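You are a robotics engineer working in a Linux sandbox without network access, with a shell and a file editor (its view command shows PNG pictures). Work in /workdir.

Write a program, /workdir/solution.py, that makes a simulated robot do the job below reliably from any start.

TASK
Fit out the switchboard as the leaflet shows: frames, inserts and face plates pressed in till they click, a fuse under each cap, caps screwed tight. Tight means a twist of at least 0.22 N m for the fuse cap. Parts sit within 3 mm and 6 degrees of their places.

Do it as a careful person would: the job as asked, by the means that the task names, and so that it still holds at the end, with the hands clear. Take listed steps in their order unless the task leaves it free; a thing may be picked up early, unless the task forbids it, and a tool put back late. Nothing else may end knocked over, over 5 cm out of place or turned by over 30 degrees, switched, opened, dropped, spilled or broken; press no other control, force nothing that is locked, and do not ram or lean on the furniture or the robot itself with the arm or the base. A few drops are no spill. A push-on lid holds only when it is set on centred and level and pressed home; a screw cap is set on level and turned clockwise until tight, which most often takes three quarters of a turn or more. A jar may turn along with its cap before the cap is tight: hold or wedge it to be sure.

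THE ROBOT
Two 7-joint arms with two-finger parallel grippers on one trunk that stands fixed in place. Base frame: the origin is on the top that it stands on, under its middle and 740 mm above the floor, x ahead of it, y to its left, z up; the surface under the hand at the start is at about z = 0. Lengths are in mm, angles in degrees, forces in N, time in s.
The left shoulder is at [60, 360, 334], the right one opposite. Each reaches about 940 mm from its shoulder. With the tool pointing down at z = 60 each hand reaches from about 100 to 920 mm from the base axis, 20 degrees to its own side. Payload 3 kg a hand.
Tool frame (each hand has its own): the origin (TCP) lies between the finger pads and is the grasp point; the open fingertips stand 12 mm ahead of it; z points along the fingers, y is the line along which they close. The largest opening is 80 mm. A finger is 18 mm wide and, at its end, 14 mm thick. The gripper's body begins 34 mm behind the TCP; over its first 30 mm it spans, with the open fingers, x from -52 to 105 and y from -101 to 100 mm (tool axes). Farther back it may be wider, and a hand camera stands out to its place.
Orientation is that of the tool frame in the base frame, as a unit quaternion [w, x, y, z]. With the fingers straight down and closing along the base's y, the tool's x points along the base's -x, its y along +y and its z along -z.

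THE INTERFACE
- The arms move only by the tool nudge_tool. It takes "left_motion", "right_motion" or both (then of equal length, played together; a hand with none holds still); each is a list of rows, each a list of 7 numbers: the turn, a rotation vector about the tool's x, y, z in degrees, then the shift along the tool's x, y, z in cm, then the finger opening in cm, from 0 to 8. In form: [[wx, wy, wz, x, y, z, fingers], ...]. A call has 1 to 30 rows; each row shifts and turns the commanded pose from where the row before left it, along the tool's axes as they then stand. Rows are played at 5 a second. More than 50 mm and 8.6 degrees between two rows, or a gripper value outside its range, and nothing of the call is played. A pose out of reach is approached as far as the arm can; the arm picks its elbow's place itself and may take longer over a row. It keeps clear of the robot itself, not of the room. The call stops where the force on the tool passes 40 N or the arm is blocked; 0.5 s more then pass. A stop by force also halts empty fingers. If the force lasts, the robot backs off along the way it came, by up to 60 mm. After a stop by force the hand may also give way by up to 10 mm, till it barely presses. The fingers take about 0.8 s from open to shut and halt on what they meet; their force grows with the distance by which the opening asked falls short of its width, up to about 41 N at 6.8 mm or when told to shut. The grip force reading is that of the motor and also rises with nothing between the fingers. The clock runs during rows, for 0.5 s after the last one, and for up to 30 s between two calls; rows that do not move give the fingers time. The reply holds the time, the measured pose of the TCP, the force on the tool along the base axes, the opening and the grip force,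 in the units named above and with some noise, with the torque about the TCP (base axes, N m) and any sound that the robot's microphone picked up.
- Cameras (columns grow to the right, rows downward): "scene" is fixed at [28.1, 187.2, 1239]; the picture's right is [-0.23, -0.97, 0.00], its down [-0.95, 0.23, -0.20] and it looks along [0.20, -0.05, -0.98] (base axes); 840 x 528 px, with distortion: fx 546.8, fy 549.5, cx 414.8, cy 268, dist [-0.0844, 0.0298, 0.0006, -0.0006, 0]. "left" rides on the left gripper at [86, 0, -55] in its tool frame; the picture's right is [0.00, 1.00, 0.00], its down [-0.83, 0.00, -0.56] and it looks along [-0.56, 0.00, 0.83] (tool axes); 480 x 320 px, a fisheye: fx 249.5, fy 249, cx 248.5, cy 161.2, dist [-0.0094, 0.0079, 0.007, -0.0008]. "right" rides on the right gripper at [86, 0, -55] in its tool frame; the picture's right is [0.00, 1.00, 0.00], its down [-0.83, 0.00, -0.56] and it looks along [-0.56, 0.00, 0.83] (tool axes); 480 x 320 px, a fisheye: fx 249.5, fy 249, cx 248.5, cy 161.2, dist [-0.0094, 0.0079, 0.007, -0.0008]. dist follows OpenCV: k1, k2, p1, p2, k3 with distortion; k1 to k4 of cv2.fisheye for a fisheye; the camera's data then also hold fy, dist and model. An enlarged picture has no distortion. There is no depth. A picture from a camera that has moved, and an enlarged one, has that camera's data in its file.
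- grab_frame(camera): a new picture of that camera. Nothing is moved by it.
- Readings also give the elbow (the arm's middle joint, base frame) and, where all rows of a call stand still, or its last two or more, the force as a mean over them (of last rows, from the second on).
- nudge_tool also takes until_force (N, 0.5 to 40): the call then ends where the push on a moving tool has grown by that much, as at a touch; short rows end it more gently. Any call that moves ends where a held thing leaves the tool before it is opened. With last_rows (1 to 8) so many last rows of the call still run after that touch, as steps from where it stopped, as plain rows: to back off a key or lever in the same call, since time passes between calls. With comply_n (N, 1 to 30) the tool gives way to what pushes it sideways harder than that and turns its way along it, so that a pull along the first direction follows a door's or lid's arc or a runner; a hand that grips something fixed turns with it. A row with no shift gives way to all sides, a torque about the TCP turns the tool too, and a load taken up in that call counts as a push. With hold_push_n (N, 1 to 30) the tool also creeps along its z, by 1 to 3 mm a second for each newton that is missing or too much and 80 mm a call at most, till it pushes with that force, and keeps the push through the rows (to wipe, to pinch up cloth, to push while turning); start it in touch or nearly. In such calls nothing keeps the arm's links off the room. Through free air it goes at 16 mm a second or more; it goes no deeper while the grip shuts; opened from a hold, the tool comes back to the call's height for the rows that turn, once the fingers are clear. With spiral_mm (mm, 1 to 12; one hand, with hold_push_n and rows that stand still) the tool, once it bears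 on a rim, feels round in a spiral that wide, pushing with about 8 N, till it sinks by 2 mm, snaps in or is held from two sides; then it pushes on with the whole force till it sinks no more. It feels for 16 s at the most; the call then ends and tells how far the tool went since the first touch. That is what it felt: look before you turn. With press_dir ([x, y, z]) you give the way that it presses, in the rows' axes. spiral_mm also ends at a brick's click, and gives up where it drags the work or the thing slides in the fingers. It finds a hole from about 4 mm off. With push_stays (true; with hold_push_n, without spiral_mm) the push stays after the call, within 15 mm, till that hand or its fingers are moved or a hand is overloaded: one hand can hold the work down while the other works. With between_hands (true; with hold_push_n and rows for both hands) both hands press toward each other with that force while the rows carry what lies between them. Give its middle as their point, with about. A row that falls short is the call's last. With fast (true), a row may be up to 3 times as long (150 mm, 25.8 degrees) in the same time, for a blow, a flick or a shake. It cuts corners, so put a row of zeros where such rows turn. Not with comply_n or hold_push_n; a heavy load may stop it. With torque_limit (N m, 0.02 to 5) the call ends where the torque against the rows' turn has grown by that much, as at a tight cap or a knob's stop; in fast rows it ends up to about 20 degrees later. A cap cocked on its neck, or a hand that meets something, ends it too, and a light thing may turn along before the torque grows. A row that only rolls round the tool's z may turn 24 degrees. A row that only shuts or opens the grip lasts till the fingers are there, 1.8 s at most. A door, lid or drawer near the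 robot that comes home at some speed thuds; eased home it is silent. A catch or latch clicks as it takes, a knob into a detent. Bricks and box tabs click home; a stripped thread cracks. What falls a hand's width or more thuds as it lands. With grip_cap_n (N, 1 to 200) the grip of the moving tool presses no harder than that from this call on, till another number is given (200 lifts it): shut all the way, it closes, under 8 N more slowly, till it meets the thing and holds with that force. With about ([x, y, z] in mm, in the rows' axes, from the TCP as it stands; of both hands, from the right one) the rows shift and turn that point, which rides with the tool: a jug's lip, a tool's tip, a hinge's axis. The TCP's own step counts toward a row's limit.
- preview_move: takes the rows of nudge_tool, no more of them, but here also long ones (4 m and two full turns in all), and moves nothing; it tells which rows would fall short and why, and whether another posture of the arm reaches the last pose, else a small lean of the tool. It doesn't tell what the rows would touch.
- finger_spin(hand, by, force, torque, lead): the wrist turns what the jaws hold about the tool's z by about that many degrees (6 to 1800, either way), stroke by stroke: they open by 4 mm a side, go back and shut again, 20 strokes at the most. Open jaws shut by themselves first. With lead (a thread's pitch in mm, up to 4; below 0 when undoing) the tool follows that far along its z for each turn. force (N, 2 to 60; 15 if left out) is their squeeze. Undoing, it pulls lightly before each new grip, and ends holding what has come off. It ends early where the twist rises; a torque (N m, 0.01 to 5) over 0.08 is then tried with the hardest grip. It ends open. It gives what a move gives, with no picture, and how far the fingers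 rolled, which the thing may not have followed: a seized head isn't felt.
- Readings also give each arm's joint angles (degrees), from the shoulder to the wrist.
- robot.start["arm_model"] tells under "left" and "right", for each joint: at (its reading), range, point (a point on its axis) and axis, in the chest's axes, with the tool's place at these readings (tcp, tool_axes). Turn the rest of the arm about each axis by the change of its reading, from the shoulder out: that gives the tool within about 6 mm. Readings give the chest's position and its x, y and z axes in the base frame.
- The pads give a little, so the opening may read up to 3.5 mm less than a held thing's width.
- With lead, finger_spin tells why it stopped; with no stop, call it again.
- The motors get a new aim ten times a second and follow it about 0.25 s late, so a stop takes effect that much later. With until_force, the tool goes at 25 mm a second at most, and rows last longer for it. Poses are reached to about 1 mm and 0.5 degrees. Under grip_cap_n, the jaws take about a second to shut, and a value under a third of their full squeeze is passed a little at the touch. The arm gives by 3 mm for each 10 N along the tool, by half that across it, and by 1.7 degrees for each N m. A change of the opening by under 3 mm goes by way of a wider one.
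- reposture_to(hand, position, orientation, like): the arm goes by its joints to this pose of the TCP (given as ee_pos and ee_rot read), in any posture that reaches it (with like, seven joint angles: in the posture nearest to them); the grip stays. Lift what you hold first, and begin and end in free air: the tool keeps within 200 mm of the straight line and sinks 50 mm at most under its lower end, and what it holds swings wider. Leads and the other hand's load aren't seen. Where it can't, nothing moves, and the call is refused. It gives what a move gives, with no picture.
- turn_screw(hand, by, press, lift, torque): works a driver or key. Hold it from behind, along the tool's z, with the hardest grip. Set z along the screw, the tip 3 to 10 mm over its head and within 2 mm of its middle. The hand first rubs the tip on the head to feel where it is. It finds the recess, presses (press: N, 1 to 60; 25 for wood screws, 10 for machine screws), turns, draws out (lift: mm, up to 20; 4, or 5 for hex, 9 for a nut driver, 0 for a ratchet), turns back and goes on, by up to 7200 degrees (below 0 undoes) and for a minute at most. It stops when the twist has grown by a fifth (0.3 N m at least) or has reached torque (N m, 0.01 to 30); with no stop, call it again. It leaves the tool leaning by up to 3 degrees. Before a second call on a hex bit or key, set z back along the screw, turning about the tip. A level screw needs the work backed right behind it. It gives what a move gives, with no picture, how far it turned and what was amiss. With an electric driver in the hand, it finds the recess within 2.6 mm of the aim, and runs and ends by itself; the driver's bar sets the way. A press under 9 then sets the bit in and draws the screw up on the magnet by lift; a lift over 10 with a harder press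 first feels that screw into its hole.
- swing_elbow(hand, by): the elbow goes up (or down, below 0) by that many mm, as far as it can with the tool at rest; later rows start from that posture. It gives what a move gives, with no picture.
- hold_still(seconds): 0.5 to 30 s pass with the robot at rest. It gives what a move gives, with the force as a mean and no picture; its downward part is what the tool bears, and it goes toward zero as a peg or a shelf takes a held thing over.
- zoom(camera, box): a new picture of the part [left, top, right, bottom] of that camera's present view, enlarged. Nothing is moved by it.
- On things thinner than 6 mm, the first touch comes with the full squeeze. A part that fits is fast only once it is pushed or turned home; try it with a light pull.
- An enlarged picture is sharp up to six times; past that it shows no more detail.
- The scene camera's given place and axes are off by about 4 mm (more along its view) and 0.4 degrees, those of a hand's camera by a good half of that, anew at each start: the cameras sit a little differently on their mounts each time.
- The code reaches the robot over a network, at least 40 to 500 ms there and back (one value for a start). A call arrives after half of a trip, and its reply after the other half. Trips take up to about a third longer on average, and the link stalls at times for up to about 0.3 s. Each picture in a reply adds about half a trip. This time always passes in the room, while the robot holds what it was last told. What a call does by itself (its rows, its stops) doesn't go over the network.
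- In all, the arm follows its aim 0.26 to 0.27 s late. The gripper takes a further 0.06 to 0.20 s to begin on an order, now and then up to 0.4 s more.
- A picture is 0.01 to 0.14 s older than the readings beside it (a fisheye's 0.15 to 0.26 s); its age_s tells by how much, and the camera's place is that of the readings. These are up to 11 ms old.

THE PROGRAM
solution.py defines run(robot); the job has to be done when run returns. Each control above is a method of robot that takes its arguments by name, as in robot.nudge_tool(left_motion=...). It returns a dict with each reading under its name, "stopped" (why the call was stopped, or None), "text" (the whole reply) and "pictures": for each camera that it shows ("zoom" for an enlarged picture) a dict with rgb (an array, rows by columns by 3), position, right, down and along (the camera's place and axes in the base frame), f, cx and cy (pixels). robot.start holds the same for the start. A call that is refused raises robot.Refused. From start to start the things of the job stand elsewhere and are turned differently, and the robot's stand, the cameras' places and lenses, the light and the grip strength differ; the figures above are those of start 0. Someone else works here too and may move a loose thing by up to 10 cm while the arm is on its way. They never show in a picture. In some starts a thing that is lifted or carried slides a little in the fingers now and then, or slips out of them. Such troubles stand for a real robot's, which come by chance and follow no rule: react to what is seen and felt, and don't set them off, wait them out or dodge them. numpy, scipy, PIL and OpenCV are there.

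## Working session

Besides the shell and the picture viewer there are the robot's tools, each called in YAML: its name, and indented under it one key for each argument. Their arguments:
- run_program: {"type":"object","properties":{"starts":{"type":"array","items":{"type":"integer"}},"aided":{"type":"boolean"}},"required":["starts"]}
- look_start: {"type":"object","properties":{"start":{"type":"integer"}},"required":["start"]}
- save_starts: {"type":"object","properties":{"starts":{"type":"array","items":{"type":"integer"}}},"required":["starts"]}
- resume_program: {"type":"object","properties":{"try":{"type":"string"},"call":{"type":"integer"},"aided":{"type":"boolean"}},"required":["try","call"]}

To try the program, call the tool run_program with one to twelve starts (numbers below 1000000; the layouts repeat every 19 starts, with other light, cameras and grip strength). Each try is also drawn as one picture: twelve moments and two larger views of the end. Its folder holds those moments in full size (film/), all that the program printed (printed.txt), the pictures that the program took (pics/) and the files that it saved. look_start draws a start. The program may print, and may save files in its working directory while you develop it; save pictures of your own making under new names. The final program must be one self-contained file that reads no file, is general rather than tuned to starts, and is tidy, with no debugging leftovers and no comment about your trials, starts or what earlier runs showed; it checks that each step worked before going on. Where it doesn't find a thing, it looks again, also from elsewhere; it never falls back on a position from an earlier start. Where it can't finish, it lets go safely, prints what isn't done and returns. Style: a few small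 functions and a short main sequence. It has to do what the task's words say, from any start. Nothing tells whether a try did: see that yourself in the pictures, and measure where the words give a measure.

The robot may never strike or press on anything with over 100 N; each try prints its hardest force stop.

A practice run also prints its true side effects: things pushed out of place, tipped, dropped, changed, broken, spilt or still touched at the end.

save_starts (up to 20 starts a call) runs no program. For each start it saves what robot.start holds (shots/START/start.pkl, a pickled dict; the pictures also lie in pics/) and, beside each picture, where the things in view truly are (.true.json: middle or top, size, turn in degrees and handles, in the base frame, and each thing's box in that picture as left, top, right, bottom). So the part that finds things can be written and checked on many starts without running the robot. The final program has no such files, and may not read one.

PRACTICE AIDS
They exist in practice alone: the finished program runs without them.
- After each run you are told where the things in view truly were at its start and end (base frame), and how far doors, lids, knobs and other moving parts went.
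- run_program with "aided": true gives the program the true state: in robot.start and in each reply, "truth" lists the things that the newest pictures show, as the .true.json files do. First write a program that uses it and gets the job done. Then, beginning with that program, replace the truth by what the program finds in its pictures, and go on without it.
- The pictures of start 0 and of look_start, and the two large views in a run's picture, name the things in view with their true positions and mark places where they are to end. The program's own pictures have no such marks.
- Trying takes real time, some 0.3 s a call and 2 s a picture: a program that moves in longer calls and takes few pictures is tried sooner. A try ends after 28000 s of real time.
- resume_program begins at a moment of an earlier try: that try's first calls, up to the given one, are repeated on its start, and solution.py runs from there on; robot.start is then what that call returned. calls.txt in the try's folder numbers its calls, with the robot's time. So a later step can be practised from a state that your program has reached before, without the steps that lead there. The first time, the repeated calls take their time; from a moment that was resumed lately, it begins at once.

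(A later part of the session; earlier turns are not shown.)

```bash
cd /workdir; sed -i 's/for tw in (0, 15, -15, 30, -30, 45, -45):/for tw in ((0, 15, -15, 30, -30, 45, -45) if kind != "fuse" else (0,)):/' /tmp/t8.py; dev/py /tmp/t8.py fuse 2 200 v 2>/dev/null > /tmp/o0 & dev/py /tmp/t8.py fuse 3 200 v 2>/dev/null; wait; cat /tmp/o0
```

```text
ok   49 att0 [527.  35.] near 6 15 tw 0 w 12 cost 35 lean 23 held 6 rest 0 3s
ok   46 att0 [ 484. -102.] near stand 9 tw 0 w 35.6 cost 69 lean 0 held 90 rest 90 1s
NONE 43 att0 [430. 161.] near 5 1 40s
ok   44 att0 [506. 119.] near 6 42 tw 0 w 35.6 cost 71 lean 15 held 90 rest 90 2s
ok   42 att0 [ 442. -171.] near 5 8 tw 0 w 12 cost 34 lean 30 held 0 rest 0 1s
ok   52 att0 [ 216. -113.] near cap 56 tw 0 w 12 cost 31 lean 30 held 0 rest 0 1s
ok   44 att0 [435.   7.] near stand 11 tw 0 w 35.6 cost 69 lean 0 held 90 rest 90 3s
ok   49 att0 [468.  84.] near 5 29 tw 0 w 12 cost 56 lean 8 held 90 rest 90 1s
ok   51 att0 [ 215. -331.] near 5 58 tw 0 w 35.6 cost 73 lean 45 held 90 rest 90 3s
NONE 51 att0 [ 434. -366.] near stand 3 16s
ok   45 att0 [ 239. -349.] near 5 61 tw 0 w 12 cost 37 lean 45 held 5 rest 0 1s
ok   45 att0 [ 181. -191.] near 5 64 tw 0 w 12 cost 59 lean nan held 90 rest 90 1s
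ok   47 att0 [ 512. -264.] near fuse 20 tw 0 w 12 cost 59 lean 8 held 90 rest 90 1s
ok   42 att0 [473.  76.] near 5 40 tw 0 w 12 cost 32 lean 30 held 0 rest 0 1s
ok   44 att0 [487. 161.] near 5 51 tw 0 w 12 cost 57 lean 0 held 90 rest 90 1s
ok   51 att0 [ 241. -339.] near 5 48 tw 0 w 12 cost 34 lean 23 held 5 rest 0 1s
ok   52 att0 [166.  74.] near 5 78 tw 0 w 12 cost 39 lean 45 held 5 rest 0 1s
ok   43 att0 [486. 170.] near 5 61 tw 0 w 35.6 cost 70 lean 15 held 90 rest 90 2s
ok   44 att0 [236. 102.] near 5 15 tw 0 w 35.6 cost 72 lean 8 held 90 rest 90 4s
ok   52 att0 [406.  -5.] near 5 20 tw 0 w 12 cost 35 lean 23 held 5 rest 0 1s
ok   45 att0 [ 534. -147.] near 6 13 tw 0 w 12 cost 45 lean 45 held 5 rest 0 2s
ok   42 att0 [ 483. -136.] near fuse 45 tw 0 w 12 cost 60 lean 8 held 90 rest 90 2s
ok   44 att0 [486.  38.] near stand 27 tw 0 w 12 cost 59 lean 8 held 90 rest 90 1s
ok   52 att0 [230.  30.] near 5 18 tw 0 w 12 cost 34 lean 30 held 0 rest 0 1s
ok   46 att0 [ 489. -173.] near stand 82 tw 0 w 12 cost 31 lean 30 held 0 rest 0 1s
ok   50 att0 [471.  38.] near 6 31 tw 0 w 35.6 cost 70 lean 0 held 90 rest 90 2s
ok   44 att0 [203.   2.] near 5 44 tw 0 w 12 cost 40 lean 23 held 5 rest 0 1s
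ok   45 att0 [ 383. -328.] near 5 31 tw 0 w 12 cost 61 lean 0 held 90 rest 90 2s
ok   47 att0 [ 468. -316.] near 5 42 tw 0 w 12 cost 58 lean 8 held 90 rest 90 1s
ok   43 att0 [344. -21.] near 5 2 tw 0 w 12 cost 34 lean 23 held 5 rest 0 1s
ok   47 att0 [ 445. -166.] near 5 23 tw 0 w 35.6 cost 71 lean 15 held 90 rest 90 4s
ok   46 att0 [387. -57.] near 5 47 tw 0 w 12 cost 34 lean 30 held 0 rest 0 1s
ok   48 att0 [ 581. -112.] near cap 17 tw 0 w 35.6 cost 70 lean 15 held 90 rest 90 1s
ok   49 att0 [471.  48.] near stand 31 tw 0 w 12 cost 56 lean 0 held 90 rest 90 1s
ok   48 att0 [ 469. -194.] near fuse 14 tw 0 w 12 cost 33 lean 30 held 0 rest 0 1s
ok   44 att0 [484. 201.] near 5 49 tw 0 w 12 cost 72 lean 0 held 90 rest 90 3s
ok   50 att0 [455.  97.] near 6 43 tw 0 w 12 cost 59 lean 8 held 90 rest 90 1s
ok   43 att0 [450.  45.] near 5 25 tw 0 w 12 cost 35 lean 30 held 0 rest 0 1s
ok   43 att0 [445.  79.] near 5 13 tw 0 w 12 cost 34 lean 23 held 5 rest 0 1s
ok   48 att0 [ 574. -117.] near cap 4 tw 0 w 12 cost 60 lean 0 held 90 rest 90 1s
ok   47 att0 [ 442. -293.] near 5 7 tw 0 w 12 cost 61 lean 15 held 90 rest 90 2s
ok   52 att0 [238.  72.] near 5 6 tw 0 w 12 cost 42 lean 30 held 0 rest 0 3s
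ok   45 att0 [ 465. -195.] near 5 34 tw 0 w 35.6 cost 70 lean 0 held 90 rest 90 3s
ok   49 att0 [427. 132.] near 5 1 tw 0 w 35.6 cost 82 lean 37 held 90 rest 90 42s
ok   49 att0 [479. 234.] near 5 44 tw 0 w 35.6 cost 80 lean 15 held 90 rest 90 37s
fuse upright/again/none [18 25  2]
ok   52 att0 [ 238. -228.] near 1 113 tw 0 w 12 cost 33 lean 30 held 0 rest 0 3s
ok   49 att0 [501. 177.] near 6 40 tw 0 w 35.6 cost 71 lean 15 held 90 rest 90 3s
ok   46 att0 [ 92. -70.] near 0 46 tw 0 w 12 cost 33 lean 30 held 0 rest 0 1s
ok   48 att0 [ 414. -112.] near stand 37 tw 0 w 12 cost 32 lean 30 held 0 rest 0 1s
ok   42 att0 [ 512. -174.] near 6 47 tw 0 w 12 cost 59 lean 8 held 90 rest 90 1s
ok   46 att0 [246.  91.] near 5 9 tw 0 w 35.6 cost 72 lean 7 held 90 rest 90 3s
ok   49 att0 [516.  32.] near 6 27 tw 0 w 12 cost 33 lean 23 held 5 rest 0 1s
ok   44 att0 [482. 131.] near 5 45 tw 0 w 12 cost 58 lean 0 held 90 rest 90 1s
ok   42 att0 [ 449. -181.] near 5 13 tw 0 w 12 cost 40 lean 30 held 8 rest 0 1s
ok   45 att0 [ 467. -216.] near cap 16 tw 0 w 12 cost 36 lean 23 held 6 rest 0 1s
ok   51 att0 [ 432. -444.] near stand 42 tw 0 w 12 cost 34 lean 30 held 0 rest 0 1s
ok   50 att0 [438.   9.] near 5 52 tw 0 w 12 cost 56 lean 0 held 90 rest 90 1s
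ok   44 att0 [456. 118.] near 5 32 tw 0 w 35.6 cost 70 lean 15 held 90 rest 90 3s
ok   47 att0 [ 435. -209.] near 5 5 tw 0 w 35.6 cost 81 lean 45 held 90 rest 90 35s
ok   49 att0 [470. 199.] near 5 38 tw 0 w 35.6 cost 69 lean 15 held 90 rest 90 3s
ok   42 att0 [ 388. -338.] near 5 34 tw 0 w 12 cost 34 lean 23 held 5 rest 0 1s
ok   49 att0 [525.  72.] near 6 18 tw 0 w 35.6 cost 75 lean 45 held 90 rest 90 4s
ok   47 att0 [ 456. -233.] near fuse 8 tw 0 w 12 cost 70 lean 15 held 90 rest 90 3s
ok   45 att0 [ 200. -293.] near 5 46 tw 0 w 12 cost 64 lean 8 held 90 rest 90 2s
ok   50 att0 [401.  33.] near 5 24 tw 0 w 12 cost 60 lean 0 held 90 rest 90 1s
ok   48 att0 [ 576. -200.] near cap 27 tw 0 w 12 cost 32 lean 30 held 0 rest 0 1s
ok   42 att0 [ 459. -109.] near fuse 6 tw 0 w 35.6 cost 70 lean 15 held 90 rest 90 4s
ok   51 att0 [ 324. -359.] near cap 29 tw 0 w 12 cost 40 lean 23 held 5 rest 0 1s
ok   47 att0 [ 501. -333.] near 6 60 tw 0 w 12 cost 57 lean 0 held 90 rest 90 1s
ok   46 att0 [379.   1.] near 5 8 tw 0 w 35.6 cost 71 lean 0 held 90 rest 90 2s
ok   48 att0 [ 563. -126.] near cap 11 tw 0 w 12 cost 58 lean 8 held 90 rest 90 1s
ok   51 att0 [ 365. -334.] near 5 20 tw 0 w 12 cost 58 lean 0 held 90 rest 90 1s
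ok   48 att0 [ 389. -103.] near stand 43 tw 0 w 12 cost 36 lean 45 held 5 rest 0 1s
ok   49 att0 [490. 112.] near 6 56 tw 0 w 35.6 cost 69 lean nan held 90 rest 90 2s
ok   50 att0 [388. 170.] near 5 14 tw 0 w 35.6 cost 70 lean 15 held 90 rest 90 4s
ok   44 att0 [137.   9.] near 0 67 tw 0 w 12 cost 31 lean 30 held 0 rest 0 1s
ok   51 att0 [ 215. -401.] near 1 76 tw 0 w 12 cost 51 lean 45 held 5 rest 0 1s
ok   45 att0 [ 335. -313.] near 5 1 tw 0 w 12 cost 33 lean 30 held 0 rest 0 1s
ok   47 att0 [ 429. -202.] near 5 4 tw 0 w 35.6 cost 88 lean 30 held 90 rest 90 47s
ok   43 att0 [273. -66.] near 5 68 tw 0 w 12 cost 34 lean 23 held 5 rest 0 1s
ok   43 att0 [460. 182.] near 5 31 tw 0 w 35.6 cost 70 lean 15 held 90 rest 90 3s
ok   42 att0 [ 558. -198.] near 6 15 tw 0 w 35.6 cost 70 lean 15 held 90 rest 90 1s
ok   42 att0 [ 529. -100.] near 6 27 tw 0 w 35.6 cost 70 lean 15 held 90 rest 90 2s
ok   43 att0 [458.  30.] near stand 12 tw 0 w 12 cost 36 lean 23 held 6 rest 0 1s
ok   52 att0 [334. -44.] near 5 26 tw 0 w 12 cost 37 lean 45 held 5 rest 0 1s
ok   47 att0 [ 506. -316.] near fuse 47 tw 0 w 12 cost 60 lean 8 held 90 rest 90 2s
ok   45 att0 [ 295. -341.] near 5 35 tw 0 w 12 cost 58 lean nan held 90 rest 90 1s
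ok   44 att0 [447. 203.] near 5 21 tw 0 w 35.6 cost 70 lean 15 held 90 rest 90 4s
ok   42 att0 [ 461. -201.] near 5 25 tw 0 w 12 cost 57 lean 8 held 90 rest 90 2s
ok   45 att0 [ 199. -306.] near 1 49 tw 0 w 12 cost 68 lean 8 held 90 rest 90 3s
ok   44 att0 [466. 179.] near 5 29 tw 0 w 12 cost 58 lean 8 held 90 rest 90 2s
ok   47 att0 [ 465. -319.] near 5 39 tw 0 w 35.6 cost 71 lean 0 held 90 rest 90 4s
ok   51 att0 [ 548. -463.] near 6 86 tw 0 w 12 cost 35 lean 30 held 0 rest 0 1s
ok   48 att0 [422. -73.] near stand 13 tw 0 w 12 cost 37 lean 22 held 6 rest 0 1s
ok   43 att0 [220. -10.] near 5 44 tw 0 w 12 cost 34 lean 30 held 0 rest 0 1s
ok   46 att0 [142. -34.] near cap 45 tw 0 w 12 cost 59 lean 8 held 90 rest 90 2s
ok   42 att0 [ 439. -220.] near 5 12 tw 0 w 35.6 cost 71 lean 15 held 90 rest 90 5s
NONE 42 att0 [449.  13.] near 5 18 60s
fuse upright/again/none [20 32  1]
```

```bash
cd /workdir; wc -l dev/src/*.py dev/*.py solution.py; cat dev/build; cat dev/tail.py dev/inj.py
```

```text
   160 dev/src/a_geometry.py
    82 dev/src/b_things.py
    80 dev/src/c_kinematics.py
   210 dev/src/d_vision.py
   218 dev/src/e_room.py
   214 dev/src/f_arm.py
   169 dev/src/g_looking.py
   265 dev/src/h_handling.py
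   212 dev/src/i_job.py
    28 dev/ba_board.py
    50 dev/ba_board2.py
    35 dev/ba_parts.py
    21 dev/data.py
     8 dev/ed.py
    90 dev/ex.py
     7 dev/exphead.py
    55 dev/fit.py
    45 dev/fitshape.py
    16 dev/geo.py
    28 dev/inj.py
    51 dev/kin.py
    11 dev/lib.py
    11 dev/mont.py
    27 dev/off.py
   142 dev/tail.py
  1752 solution.py
  3987 total
#!/bin/bash
cd /workdir; cat dev/src/[a-i]_*.py > solution.py; [ "$1" = final ] || cat dev/tail.py >> solution.py; python -m pyflakes solution.py 2>/dev/null; python -c "import solution" && wc -l solution.py


# ================================================================ DEV TAIL
import time as _time, pickle as _pickle, traceback as _tb, resource as _res
np.set_printoptions(precision=2, suppress=True, linewidth=200)
_S = dict(t=0, n=0, k=0, arms=None, room=None, log=[])
def _log(*a):
    _S['log'].append(f"[{_S['n']:3d} {_S['t']:6.1f}] " + ' '.join(str(x) for x in a))
    open('log.txt', 'w').write('\n'.join(_S['log']) + '\n')
class _Robot:
    def __init__(s, r): s.r = r; s.start = r.start; s.Refused = r.Refused
    def __getattr__(s, name):
        def call(**k):
            try: r = getattr(s.r, name)(**k)
            except s.r.Refused as e:
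                _log('REFUSED', name, e, [a.joints for a in _S['arms'] if a.side == k.get('hand')], np.array(k.get('like', [])), np.array(k.get('position', []))); raise
            if r.get('truth'): _S['truth'] = r['truth']
            _S['n'] += 1; _S['t'] = r.get('time_s', _S['t'])
            side = k.get('hand') or ('left' if 'left_motion' in k else 'right')
            extra = [l for l in r['text'].split('\n') if l and not l.startswith(('left_', 'right_', 'left joint', 'right joint', 'chest', 'time_s', 'head', 'stops so', 'stopped'))]
            if name != 'zoom' and (r['stopped'] or extra or k.get('until_force') or _S.get('ref') is not None and r[side + '_ee_pos'][2] < _S['ref'][2] + 26):
                _log('   ', name[:6], side[0], *(f'{a[:6]}={b}' for a, b in k.items() if a in ('until_force', 'spiral_mm', 'by')), *(['rel', (r[side + '_ee_pos'] - _S['ref']).round(1)] if _S.get('ref') is not None else [r[side + '_ee_pos']]), 'F', r[side + '_contact_force'], 'w', r[side + '_grip_width'], (r['stopped'] or '').replace('the force on the tool', 'F').replace('stopped in row', 'row').replace(f' ({side} hand)', '')[:34], *[e[:150].replace(f'the {side} tool went since the first touch', 'went') for e in extra])
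            return r
        return call
def _overlay(tag, picture, pairs):
    im = cv2.resize((picture.shade / 16) ** 2, None, fx=2, fy=2).clip(0, 255).astype('u1')[..., ::-1].copy()
    for sight, pose, col in pairs:
        for u in sight.pixels(pose): cv2.circle(im, tuple(((u + .5) * 2 * 16 - 8).round().astype(int).tolist()), 20, col, -1, cv2.LINE_AA, 4)
    _S['k'] += 1; cv2.imwrite(f"o{_S['n']:03d}_{_S['k']}_{tag}.jpg", im)
def _wrap(name):
    def deco(f):
        inner = globals()[name]; globals()[name] = lambda *a, **k: f(inner, *a, **k)
    return deco
@_wrap('measure')
def _(f, picture, thing, others, pivot, span):
    pose, sup = f(picture, thing, others, pivot, span)
    if thing.shape is not BOARD: _log('  measure', getattr(thing, 'name', 'board'), unmove(inv(pivot) @ pose @ inv(thing.pose) @ pivot), 'sup %.2f' % sup)
    s = Sight(picture, Thing(thing.shape, pose), others)
    if len(s.points): _overlay(getattr(thing, 'kind', 'board'), picture, [(s, pose, (0, 255, 255))])
    return pose, sup
@_wrap('colour_of')
def _(f, picture, part):
    c = f(picture, part)
    if c.groove is not None and part.kind == 'insert': _log('  colour', np.array(c))
    return c
@_wrap('aim_at')
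def _(f, arm, room, seat):
    seen = f(arm, room, seat); _S['ref'] = (seen @ inv(arm.load.pose))[:3, 3]; _log('  seat', unmove(inv(seat) @ seen), 'level %.1f' % _S['ref'][2]); return seen
@_wrap('settle')
def _(f, sights, poses, pivot, spread):
    m = f(sights, poses, pivot, spread)
    if spread[2] == .05: _overlay('seat', sights[0].picture, [(s, m @ p, (255, 0, 255)) for s, p in zip(sights, poses)])
    return m
@_wrap('calibrate')
def _(f, arm, board):
    f(arm, board); _log('calibrated', arm.side, unmove(arm.camera_fix), unmove(board.pose))
_init = Picture.__init__
def _pinit(self, data, fix, fingers, wood=None):
    _init(self, data, fix, fingers, wood); self.raw = ({k: v for k, v in data.items() if k != 'rgb'}, data['rgb'], wood); self.raw[0].setdefault('truth', _S.get('truth'))
Picture.__init__ = _pinit
def _plainpic(p): return p and (p.raw[0], cv2.imencode('.png', p.raw[1])[1], p.raw[2], p.fix, [tuple(q) for q in p.fingers.shape], p.fingers.pose)
def _unpic(t): return t and Picture({**t[0], 'rgb': cv2.imdecode(t[1], 1)}, t[3], Thing(tuple(Prism(*q) for q in t[4]), t[5]), t[2])
def _state(arms, room):
    plain = lambda ps: [(p.kind, p.pose, p.score, tuple(p.colour)) for p in ps]
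    return dict(n=_S['n'], t=_S['t'], fixed=[([tuple(q) for q in t.shape], t.pose) for t in room.fixed], table=room.table, floor=room.floor, loose=plain(room.loose), fitted=plain(room.fitted),
        trail=room.trail, arms=[(a.camera_fix, a.wood, a.opening) for a in arms], joints=[a.joints for a in arms])
def _restore(d, arms, room):
    room.fixed[3:] = [Thing(tuple(Prism(*q) for q in s), p) for s, p in d['fixed'][3:]]; room.board = room.fixed[5]; room.board.shape = BOARD
    room.table, room.floor, room.trail = d['table'], d['floor'], d['trail']
    room.loose, room.fitted = ([Part(SHAPES[k], p, k, s, Colour(*c)) for k, p, s, c in d[key]] for key in ('loose', 'fitted'))
    for a, v in zip(arms, d['arms']): a.camera_fix, a.wood, a.opening = v
@_wrap('survey')
def _(f, arms, room):
    _S['arms'], _S['room'] = arms, room
    if arms[0].robot.start['time_s'] > 0:
        d = _pickle.load(open('/workdir/resume.pkl', 'rb')); _S['n'] = d['n']
        _restore(d, arms, room)
        _S['skip'] = len(room.fitted)
    else: f(arms, room)
    _log('survey', [(p.name, p.middle[:2].round().tolist(), round(float(p.score), 2)) for p in room.loose])
@_wrap('look_down')
def _(f, arms, x, y, h, r):
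    p = f(arms, x, y, h, r); _log('  look', round(x), round(y), None if p is None else p.pose[:3, 3].round()); return p
@_wrap('find')
def _(f, arms, room, name, cost):
    _S['ref'] = None; p = f(arms, room, name, cost); p and _log('found', p.name, unmove(p.pose).round(1), 'score %.2f' % p.score, np.array(p.colour, float)); return p
@_wrap('plan_grasp')
def _(f, room, part, errand, *a, **k):
    t = _time.process_time(); g = f(room, part, errand, *a, **k)
    if part not in room.loose: return g
    if g.arm is None: _log('  NO grasp', part.name, unmove(part.pose), list(errand.costs.values())); return g
    _log('  grasp', g.arm.side, 'cost %.0f' % g.cost, 'w', g.width, g.opening, 'ready' if g.ready else 'STAGE', 'z', g.tool[:3, 2], 'hover', g.hover, g.posture.round(), 'cpu %.1f' % (_time.process_time() - t)); return g
@_wrap('set_down')
def _(f, arm, room, seat):
    _S['ref'] = None; f(arm, room, seat); _log('  set down', unmove(room.loose[-1].pose).round(1), 'UNSURE' if room.stray else '')
@_wrap('touch')
def _(f, arm, part):
    h = f(arm, part); _log('  touch', part.name, '%.1f' % h, 'clicked' if arm.room.clicked else ''); return h
@_wrap('recover')
def _(f, arms, room):
    _S['ref'] = None; _log('RECOVER', room.stray.name, unmove(room.stray.pose).round(1)); p = f(arms, room); p and _log('recovered', unmove(p.pose).round(1), 'middle', p.middle); return p
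@_wrap('rough_poses')
def _(f, room, shape, pairs, x, y, reach):
    if reach > 100 and room.stray:
        _S['k'] += 1; part = room.stray
        _pickle.dump(dict(state=_state(_S['arms'], room), kind=part.kind, colour=tuple(part.colour), pose=part.pose, pairs=[(_plainpic(a), _plainpic(b)) for a, b in pairs], where=(x, y, reach)), open(f"rough{_S['n']:03d}.pkl", 'wb'))
    r = f(room, shape, pairs, x, y, reach)
    if reach > 100 and room.stray: _log('  rough', round(x), round(y), len(pairs), r and Thing(shape, r[0]).middle.round())
    return r
@_wrap('locate')
def _(f, room, shape, pairs, x, y, reach):
    part = room.stray
    if not part: return f(room, shape, pairs, x, y, reach)
    _pickle.dump(dict(state=_state(_S['arms'], room), kind=part.kind, colour=tuple(part.colour), pose=part.pose, pairs=[(_plainpic(a), _plainpic(b)) for a, b in pairs], where=(x, y, reach)), open(f"locate{_S['n']:03d}.pkl", 'wb'))
    t = _time.process_time(); pose = f(room, shape, pairs, x, y, reach)
    near = [(q['name'][:8], q['centre'], q.get('tilt', 0)) for q in _S.get('truth') or [] if np.hypot(q['centre'][0] - x, q['centre'][1] - y) < 40]
    _log('  locate', round(x), round(y), None if pose is None else (Thing(shape, pose).middle.round(), 'tilt %.0f' % np.degrees(np.arccos(pose[2, 2].clip(-1, 1)))), 'cpu %.0f' % (_time.process_time() - t), near)
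    if pose is not None:
        for p, _ in pairs:
            s = Sight(p, Thing(shape, pose), [room.board, *room.fitted])
            if len(s.points): _overlay('stray', p, [(s, pose, (0, 0, 255))])
    return pose
_route = Arm.route
def _proute(self, goal, count):
    t = _time.process_time(); way = _route(self, goal, count); t = _time.process_time() - t
    if way is None or t > 3: _log('  route', self.side, count, 'NONE' if way is None else len(way), 'cpu %.1f' % t, self.joints, goal, self.other.joints, self.load and self.load.name)
    return way
Arm.route = _proute
@_wrap('do_step')
def _(f, arms, room, name, places):
    if _S.get('skip'): _S['skip'] -= 1; return
    _log('STEP', name, places[0], 'rss', _res.getrusage(0).ru_maxrss // 1024)
    _pickle.dump(_state(arms, room), open(f'state{len(room.fitted):02d}.pkl', 'wb'))
    f(arms, room, name, places)
_print = print
def print(*a): _log('PRINT', *a)
@_wrap('run')
def _(f, robot):
    t = _time.time()
    try: f(_Robot(robot))
    except Exception: _log(_tb.format_exc()); raise
    _print('fitted', len(_S['room'].fitted), 'calls', _S['n'], 'sim', _S['t'], 'real', round(_time.time() - t), 'cpu', round(_time.process_time()), 'rss', _res.getrusage(0).ru_maxrss // 1024)

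# ---- dev only: a short job, with parts let go on the way, to practise finding them again
STEPS = (STEPS[0], *STEPS[3:6], ('plate', [(0, 86, 52)]), STEPS[15], STEPS[17])
_rep = Arm.reposture
def _irep(self, tool, like):
    rng = _S.setdefault('rng', np.random.default_rng(int(abs(self.room.board.pose[0, 3]) * 1000))) if self.load else None
    if self.load and _S.get('drops', 0) > 0 and rng.random() < .4:
        _S['drops'] -= 1
        q = self.joints + rng.uniform(0.1, 1) * (like - self.joints)
        if abs(like - self.joints).max() > 6: _rep(self, forward(self.side, q)[0], q)
        _log('INJECT', self.tool[:3, 3])
        self.opening = min(80, self.width + 8); load, self.load = self.load, None
        self.follow([self.aim]); self.load = load
        self.check_load('left the tool')
    return _rep(self, tool, like)
Arm.reposture = _irep
@_wrap('do_step')
def _(f, arms, room, name, places):
    _S['drops'] = 1; _S['tries'] = 0
    try: f(arms, room, name, places)
    except Trouble as why:
        print('GAVE UP', why); room.stray = None
        if name in ('black frame', 'socket', 'fuse'): raise
@_wrap('free_hands')
def _(f, *a):
    _S['tries'] += 1
    if _S['tries'] > 9: raise Trouble('too many tries')
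    f(*a)
```

```bash
cd /workdir; cat dev/src/a_*.py dev/src/b_*.py dev/src/c_*.py
```

```text
"""Fits out the switchboard in the leaflet's order: frames, inserts, face plates, fuses, caps.

Every thing is a union of rounded prisms. The same shapes serve to find it in the hand cameras'
pictures, to measure how it sits in the fingers, and to keep the arms clear of it.
Lengths are in mm, angles in degrees, poses are 4 x 4 matrices in the base frame.
"""
from contextlib import suppress
from dataclasses import dataclass, field, replace
from functools import lru_cache
from itertools import product
from typing import NamedTuple

import cv2
import numpy as np
from scipy.ndimage import gaussian_filter, map_coordinates
from scipy.optimize import least_squares
from scipy.sparse.csgraph import shortest_path
from scipy.spatial.distance import cdist
from scipy.spatial.transform import Rotation

inv = np.linalg.inv
random = np.random.default_rng(0)


class Trouble(Exception):
    """A step did not work out."""


class Misfit(Trouble):
    """A part goes into a seat, but is not the one that holds there."""


# ---------------------------------------------------------------- poses and shapes

def move(x=0., y=0., z=0., rx=0., ry=0., rz=0.):
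    """The pose (or array of poses) with this shift and this rotation vector."""
    v = np.stack(np.broadcast_arrays(x, y, z, rx, ry, rz), -1)
    pose = np.tile(np.eye(4), (*v.shape[:-1], 1, 1))
    pose[..., :3, :3] = Rotation.from_rotvec(v[..., 3:], degrees=True).as_matrix()
    pose[..., :3, 3] = v[..., :3]
    return pose


def unmove(pose):
    return np.r_[pose[:3, 3], Rotation.from_matrix(pose[:3, :3]).as_rotvec(degrees=True)]


def apply(pose, points):
    return points @ pose[..., :3, :3].swapaxes(-1, -2) + pose[..., None, :3, 3]


def unit(v):
    return v / np.linalg.norm(v, axis=-1, keepdims=True)


def dot(a, b):
    return (a * b).sum(-1)


class Prism(NamedTuple):
    """An upright prism with rounded corners. A shape is a tuple of them, added or cut out from above in turn."""
    length: float
    width: float
    bottom: float
    top: float
    radius: float = 0.
    x: float = 0.
    y: float = 0.
    hole: bool = False
    painted: bool = False


def disc(diameter, bottom, top, **place):
    return Prism(diameter, diameter, bottom, top, diameter / 2, **place)


def depth(shape, points):
    """Signed distance from a shape to points in its frame."""
    total = np.full(points.shape[:-1], np.inf)
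    for p in shape:
        a = abs(points[..., 0] - p.x) - p.length / 2 + p.radius
        b = abs(points[..., 1] - p.y) - p.width / 2 + p.radius
        side = np.hypot(a.clip(0), b.clip(0)) + np.maximum(a, b).clip(None, 0) - p.radius
        end = np.maximum(p.bottom - points[..., 2], -np.inf if p.hole else points[..., 2] - p.top)
        d = np.hypot(side.clip(0), end.clip(0)) + np.maximum(side, end).clip(None, 0)
        total = np.maximum(total, -d) if p.hole else np.minimum(total, d)
    return total


@lru_cache(None)
def outline(p, z, step=4.):
    """Points round a prism at height z, and the normals that point out of the material there."""
    rows = []
    a, b = p.length / 2 - p.radius, p.width / 2 - p.radius
    for s in (1, -1):
        rows += [(t, s * b, 0, s) for t in np.linspace(-a, a, int(2 * a / step) + 2)[1:-1]]
        rows += [(s * a, t, s, 0) for t in np.linspace(-b, b, int(2 * b / step) + 2)[1:-1]]
    n = 4 * int(np.sqrt(p.radius) * 6 / step + 1)
    for t in (np.arange(n) + .5) * 2 * np.pi / n:
        rows.append((np.sign(np.cos(t)) * a, np.sign(np.sin(t)) * b, np.cos(t), np.sin(t)))
    x, y, nx, ny = np.array(rows).T
    normals = np.stack([nx, ny, 0 * nx], 1)
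    return np.stack([x + p.x, y + p.y, 0 * x + z], 1) + p.radius * normals, -normals if p.hole else normals


def ring(x, y, radius, z=0):
    return apply(move(x, y, z), outline(disc(2 * radius, 0, 0), 0, 10)[0])


@lru_cache(None)
def cloud(shape):
    """Points that fill a shape closely enough to test it for collisions."""
    points = []
    for p in solids(shape):
        spread = lambda middle, size, step: middle + np.linspace(-.5, .5, int(size / step) + 2) * size
        grid = np.array(list(product(spread(p.x, p.length, 14), spread(p.y, p.width, 14),
                                     spread((p.top + p.bottom) / 2, p.top - p.bottom, 30))))
        points += [grid[depth([p], grid) < .01], outline(p, p.bottom, 14)[0], outline(p, p.top, 14)[0]]
    points = np.unique(np.vstack(points).round(1), axis=0)
    return points[depth(shape, points) < .2]


def solids(shape):
    return tuple(p for p in shape if not p.hole)


@dataclass(eq=False)
class Thing:
    shape: tuple
    pose: np.ndarray = field(default_factory=move)

    @property
    def corners(self):
        return apply(self.pose, bounds(self.shape))

    @property
    def middle(self):
        return self.corners.mean(0)

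    @property
    def points(self):
        return apply(self.pose, cloud(self.shape))

    def distance(self, points, reach=40.):
        """Distance to points in the base frame, counted no farther than reach."""
        corners = self.corners
        near = ((points > corners.min(0) - reach) & (points < corners.max(0) + reach)).all(-1)
        found = np.full(near.shape, reach)
        if near.any():
            found[near] = depth(self.shape, apply(inv(self.pose), points[near])).clip(None, reach)
        return found


@lru_cache(None)
def bounds(shape):
    low = np.min([(p.x - p.length / 2, p.y - p.width / 2, p.bottom) for p in solids(shape)], 0)
    high = np.max([(p.x + p.length / 2, p.y + p.width / 2, p.top) for p in solids(shape)], 0)
    return np.array(list(product(*zip(low, high))))


# ---------------------------------------------------------------- the things of the job

BOXES = (86, 0, -86)
SLOTS = (24.5, 0, -24.5)
HOLDERS = ((38, -178.1), (-38, -178.1))
BOARD = (Prism(155.6, 352.5, 0, 12, 3, y=-45.7),
         *(p for y in BOXES for p in (
             Prism(116, 72, 12, 52.1, 8, y=y), Prism(110, 65.6, 15, 52.1, 5, y=y, hole=True),
             *(Prism(14, 13, 12, 52.1, 2, x, y) for x in (48.5, -48.5)),
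             *(disc(5.7, 40, 52.1, x=x, y=y, hole=True) for x in (48, -48)))),
         *(p for x, y in HOLDERS for p in (
             Prism(44, 44, 12, 34, 4, x, y), disc(23, 34, 46, x=x, y=y), disc(12.6, 24, 46, x=x, y=y, hole=True))),
         *(Prism(22, 22, 0, 3, y=y) for y in (141.3, -232.7)))
LEAFLET = tuple(Prism(200 - 11 * k, 425, 0, 20 * k + 20, x=5.5 * k) for k in range(14))
MAST = (disc(112, 0, 70, x=-6), Prism(205, 58, 55, 104, 8, x=-25), Prism(80, 60, 104, 800, 30, x=-22),
        Prism(220, 220, 800, 1000, 30, x=-100))
ARM_FOOT = (Prism(222, 192, 0, 25, 60, x=-38), Prism(200, 150, 25, 100, 65, x=-30), disc(126, 100, 190))
WALL = (Prism(200, 4000, 0, 2000, x=100),)

SHAPES = {
    'frame': (Prism(108, 56, 8, 11, 6), Prism(78, 56, 0, 8), *(Prism(78, 4, 11, 14, y=y) for y in (26, -26)),
              *(Prism(20.7, 40.7, -1, 11, x=x, hole=True) for x in SLOTS)),
    'insert': (Prism(23.3, 45, 16, 25, 1.5), Prism(19.6, 39.6, 0, 16)),
    'plate': (Prism(120, 74, 0, 9, 7), Prism(73.2, 46, -1, 9, hole=True)),
    'fuse': (disc(12, 0, 35.6), disc(12, 15, 21, painted=True)),
    'cap': (disc(34, 0, 28), disc(30, 0, 30)),
    'stand': (Prism(84, 36, 0, 20, 2), *(disc(13, 4, 20, x=x, hole=True) for x in (22, -22)))}


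class Rest(NamedTuple):
    """A way in which a part can rest on the table: its pose over the footprint that pictures then show."""
    kind: str
    footprint: tuple
    pose: np.ndarray = move()


RESTS = (Rest('frame', SHAPES['frame'][:1] + SHAPES['frame'][4:]), Rest('plate', SHAPES['plate']),
         Rest('insert', SHAPES['insert'][:1]), Rest('cap', (disc(34, 8, 30),)), Rest('fuse', (disc(12, 14, 28),)),
         Rest('fuse', (Prism(32, 12, 4, 8),), move(-18, 0, 6, ry=90)), Rest('stand', (Prism(84, 36, 14, 20),)))


class Colour(NamedTuple):
    """A part's top beside the table's, then how dark a socket's holes and (if close enough) a switch's groove are."""
    strength: float = 0.
    hue: float = 0.
    light: float = np.inf
    holes: float = 0.
    groove: float = None

    def merge(self, other):
        """Of two looks at a part, the darker one has less glare."""
        darker = min(self, other, key=lambda colour: colour.light)
        return darker._replace(groove=self.groove if other.groove is None else other.groove)


@dataclass(eq=False)
class Part(Thing):
    kind: str = ''
    score: float = 0.
    colour: Colour = Colour()
    failures: int = 0

    @property
    def name(self):
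        strength, hue, light, holes, groove = self.colour
        if self.kind == 'frame':
            return 'green frame' if hue < -.28 else 'grey frame' if light > 0 else 'black frame'
        if self.kind == 'insert':
            grooved = light > -.3 if groove is None else groove > .22
            return ('pilot lamp' if hue > .3 else 'bell push' if strength > -.12 else 'socket' if holes > .2
                    else 'switch' if grooved else 'blank')
        return self.kind

    @property
    def round(self):
        return self.kind in ('fuse', 'cap')

    @property
    def upright(self):
        return self.pose[2, 2] > .9


# ---------------------------------------------------------------- the arms' kinematics

LOW = np.array([-164, -99, -164, 6, -164, -33, -209.])
HIGH = np.array([164, 99, 164, 172.5, 164, 179, 119.])
EASY = np.array([15, 0, 0, 130, 0, 55, -45.])
PARKED = np.array([0, -20, 0, 100, 0, 85, 0.])
LINKS = [(0, 334, 0), (0, 0, -90), (0, 316, 90), (82.5, 0, 90), (-82.5, 384, -90), (0, 0, 90), (88, 0, 90)]
MIRROR = {'right': np.eye(4), 'left': np.diag([1., -1, 1, 1])}
FOOT = np.array([60, -360, 0.])
TIP = 12.3
DOWN = move(rx=180)
CAMERA = move(86, 0, -55, ry=-34.2) @ move(rz=90)
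# Balls that wrap the links: link, centre in its frame, radius. The first seven are shoulder and upper arm.
BALLS = np.array([
    (0, 0, 0, -130, 62), (0, 0, 0, -65, 68), (0, 0, 70, 0, 64), (0, 0, -70, 0, 64),
    (1, 0, -70, 0, 66), (1, 0, -135, 0, 62), (1, 0, -200, 0, 62),
    (2, 0, 0, -70, 62), (3, 0, 0, 55, 60), (3, 0, 0, -55, 60), (3, -75, 55, 0, 62), (3, -82, 115, 0, 62),
    (4, 0, 0, -210, 62), (4, 0, 50, -150, 50), (4, 0, -50, -150, 50), (4, 0, 75, -80, 42), (4, 0, -75, -80, 42),
    (4, 0, 70, 0, 58), (4, 0, -70, 0, 58), (5, 0, 0, 0, 60), (5, 88, 35, 0, 54), (5, 88, -10, 0, 54),
    (6, 0, 0, 70, 52), (6, 0, 60, 75, 32), (6, 0, -60, 75, 32)])


def forward(side, q):
    """The tool's pose and the centres of the links' balls, for one or many sets of joint readings."""
    angles = np.radians(q * [1, 1, 1, -1, 1, -1, 1] + [0, 0, 0, 0, 0, 180, 0])
    pose, frames = move(*FOOT), []
    for (a, d, twist), angle in zip(LINKS, np.degrees(np.moveaxis(angles, -1, 0))):
        pose = pose @ move(a, rx=twist) @ move(z=d, rz=angle)
        frames.append(MIRROR[side] @ pose)
    frames = np.stack(frames, -3)
    balls = apply(frames[..., BALLS[:, 0], :, :], BALLS[:, None, 1:4])[..., 0, :]
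    return frames[..., 6, :, :] @ move(z=207, rz=180) @ MIRROR[side], balls


def postures(side, tool):
    """All joint readings that give this tool pose, with the last joint in steps of 1.5 degrees."""
    tool = MIRROR[side] @ tool @ MIRROR[side]
    q7, bend, flip = (g.ravel() for g in np.meshgrid(np.radians(np.arange(LOW[6], HIGH[6], 1.5)), [1, -1], [1, -1]))
    mix = lambda a, u, b, v: a[:, None] * u + b[:, None] * v
    turn = lambda u, v, axis: np.arctan2(dot(np.cross(u, v), axis), dot(u, v))
    z7, x6 = tool[:3, 2], mix(-np.cos(q7), tool[:3, 0], np.sin(q7), tool[:3, 1])
    wrist = tool[:3, 3] - 207 * z7 - 88 * x6 - FOOT - [0, 0, 334]
    upper, fore = np.hypot(316, 82.5), np.hypot(384, 82.5)
    with np.errstate(invalid='ignore'):
        q4 = (np.arctan2(82.5, 316) + np.arctan2(82.5, 384)
              + np.arccos((dot(wrist, wrist) - upper ** 2 - fore ** 2) / (2 * upper * fore)))
        along, a, b = 384 + 316 * np.cos(q4) + 82.5 * np.sin(q4), dot(wrist, x6), wrist @ z7
        q6 = np.arctan2(a, b) + bend * np.arccos(along / np.hypot(a, b))
    z5 = mix(np.sin(q6), x6, np.cos(q6), z7)
    x4 = unit(along[:, None] * z5 - wrist)
    z3, x3 = mix(-np.sin(q4), x4, np.cos(q4), z5), mix(np.cos(q4), x4, np.sin(q4), z5)
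    q1, q2 = np.arctan2(flip * z3[:, 1], flip * z3[:, 0]), flip * np.arccos(z3[:, 2].clip(-1, 1))
    q3 = turn(np.stack([np.cos(q1) * np.cos(q2), np.sin(q1) * np.cos(q2), -np.sin(q2)], 1), x3, z3)
    q5 = turn(x4, mix(-np.cos(q6), x6, np.sin(q6), z7), z5)
    q = np.degrees(np.stack([q1, q2, q3, q4, q5, (q6 + np.pi / 2) % (2 * np.pi) - np.pi / 2, q7], 1))
    return q[((q > LOW + 2) & (q < HIGH - 2)).all(1)]


def strain(q):
    """How awkward a posture is: far from an easy one, or near the joints' limits."""
    room = np.minimum(q - LOW, HIGH - q)
    return (((q - EASY) * [.4, .3, .8, .3, 1, .3, .25]) ** 2 + 12 * (18 - room).clip(0) ** 2).sum(-1) / 1000


def nearest(side, tool, like):
    """The posture for this tool pose that is nearest to a given one, or None if all are far from it."""
    q = postures(side, tool)
    change = np.linalg.norm(q - like, axis=1)
    return q[change.argmin()] if len(q) and change.min() < 60 else None


@lru_cache(None)
def hand(opening):
    """The gripper's shape in the tool frame; the finger tips come first."""
    tips = [Prism(18, 14, -9, TIP, y=s * (opening / 2 + 7)) for s in (1, -1)]
    roots = [Prism(21, 26, -34, -9, y=s * (opening / 2 + 13)) for s in (1, -1)]
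    return (*tips, *roots, Prism(58, 208, -107, -33, 16), Prism(30, 56, -87, -45, x=-45),
            Prism(54, 46, -95, -40, x=54), Prism(28, 46, -95, -47, x=94))
```

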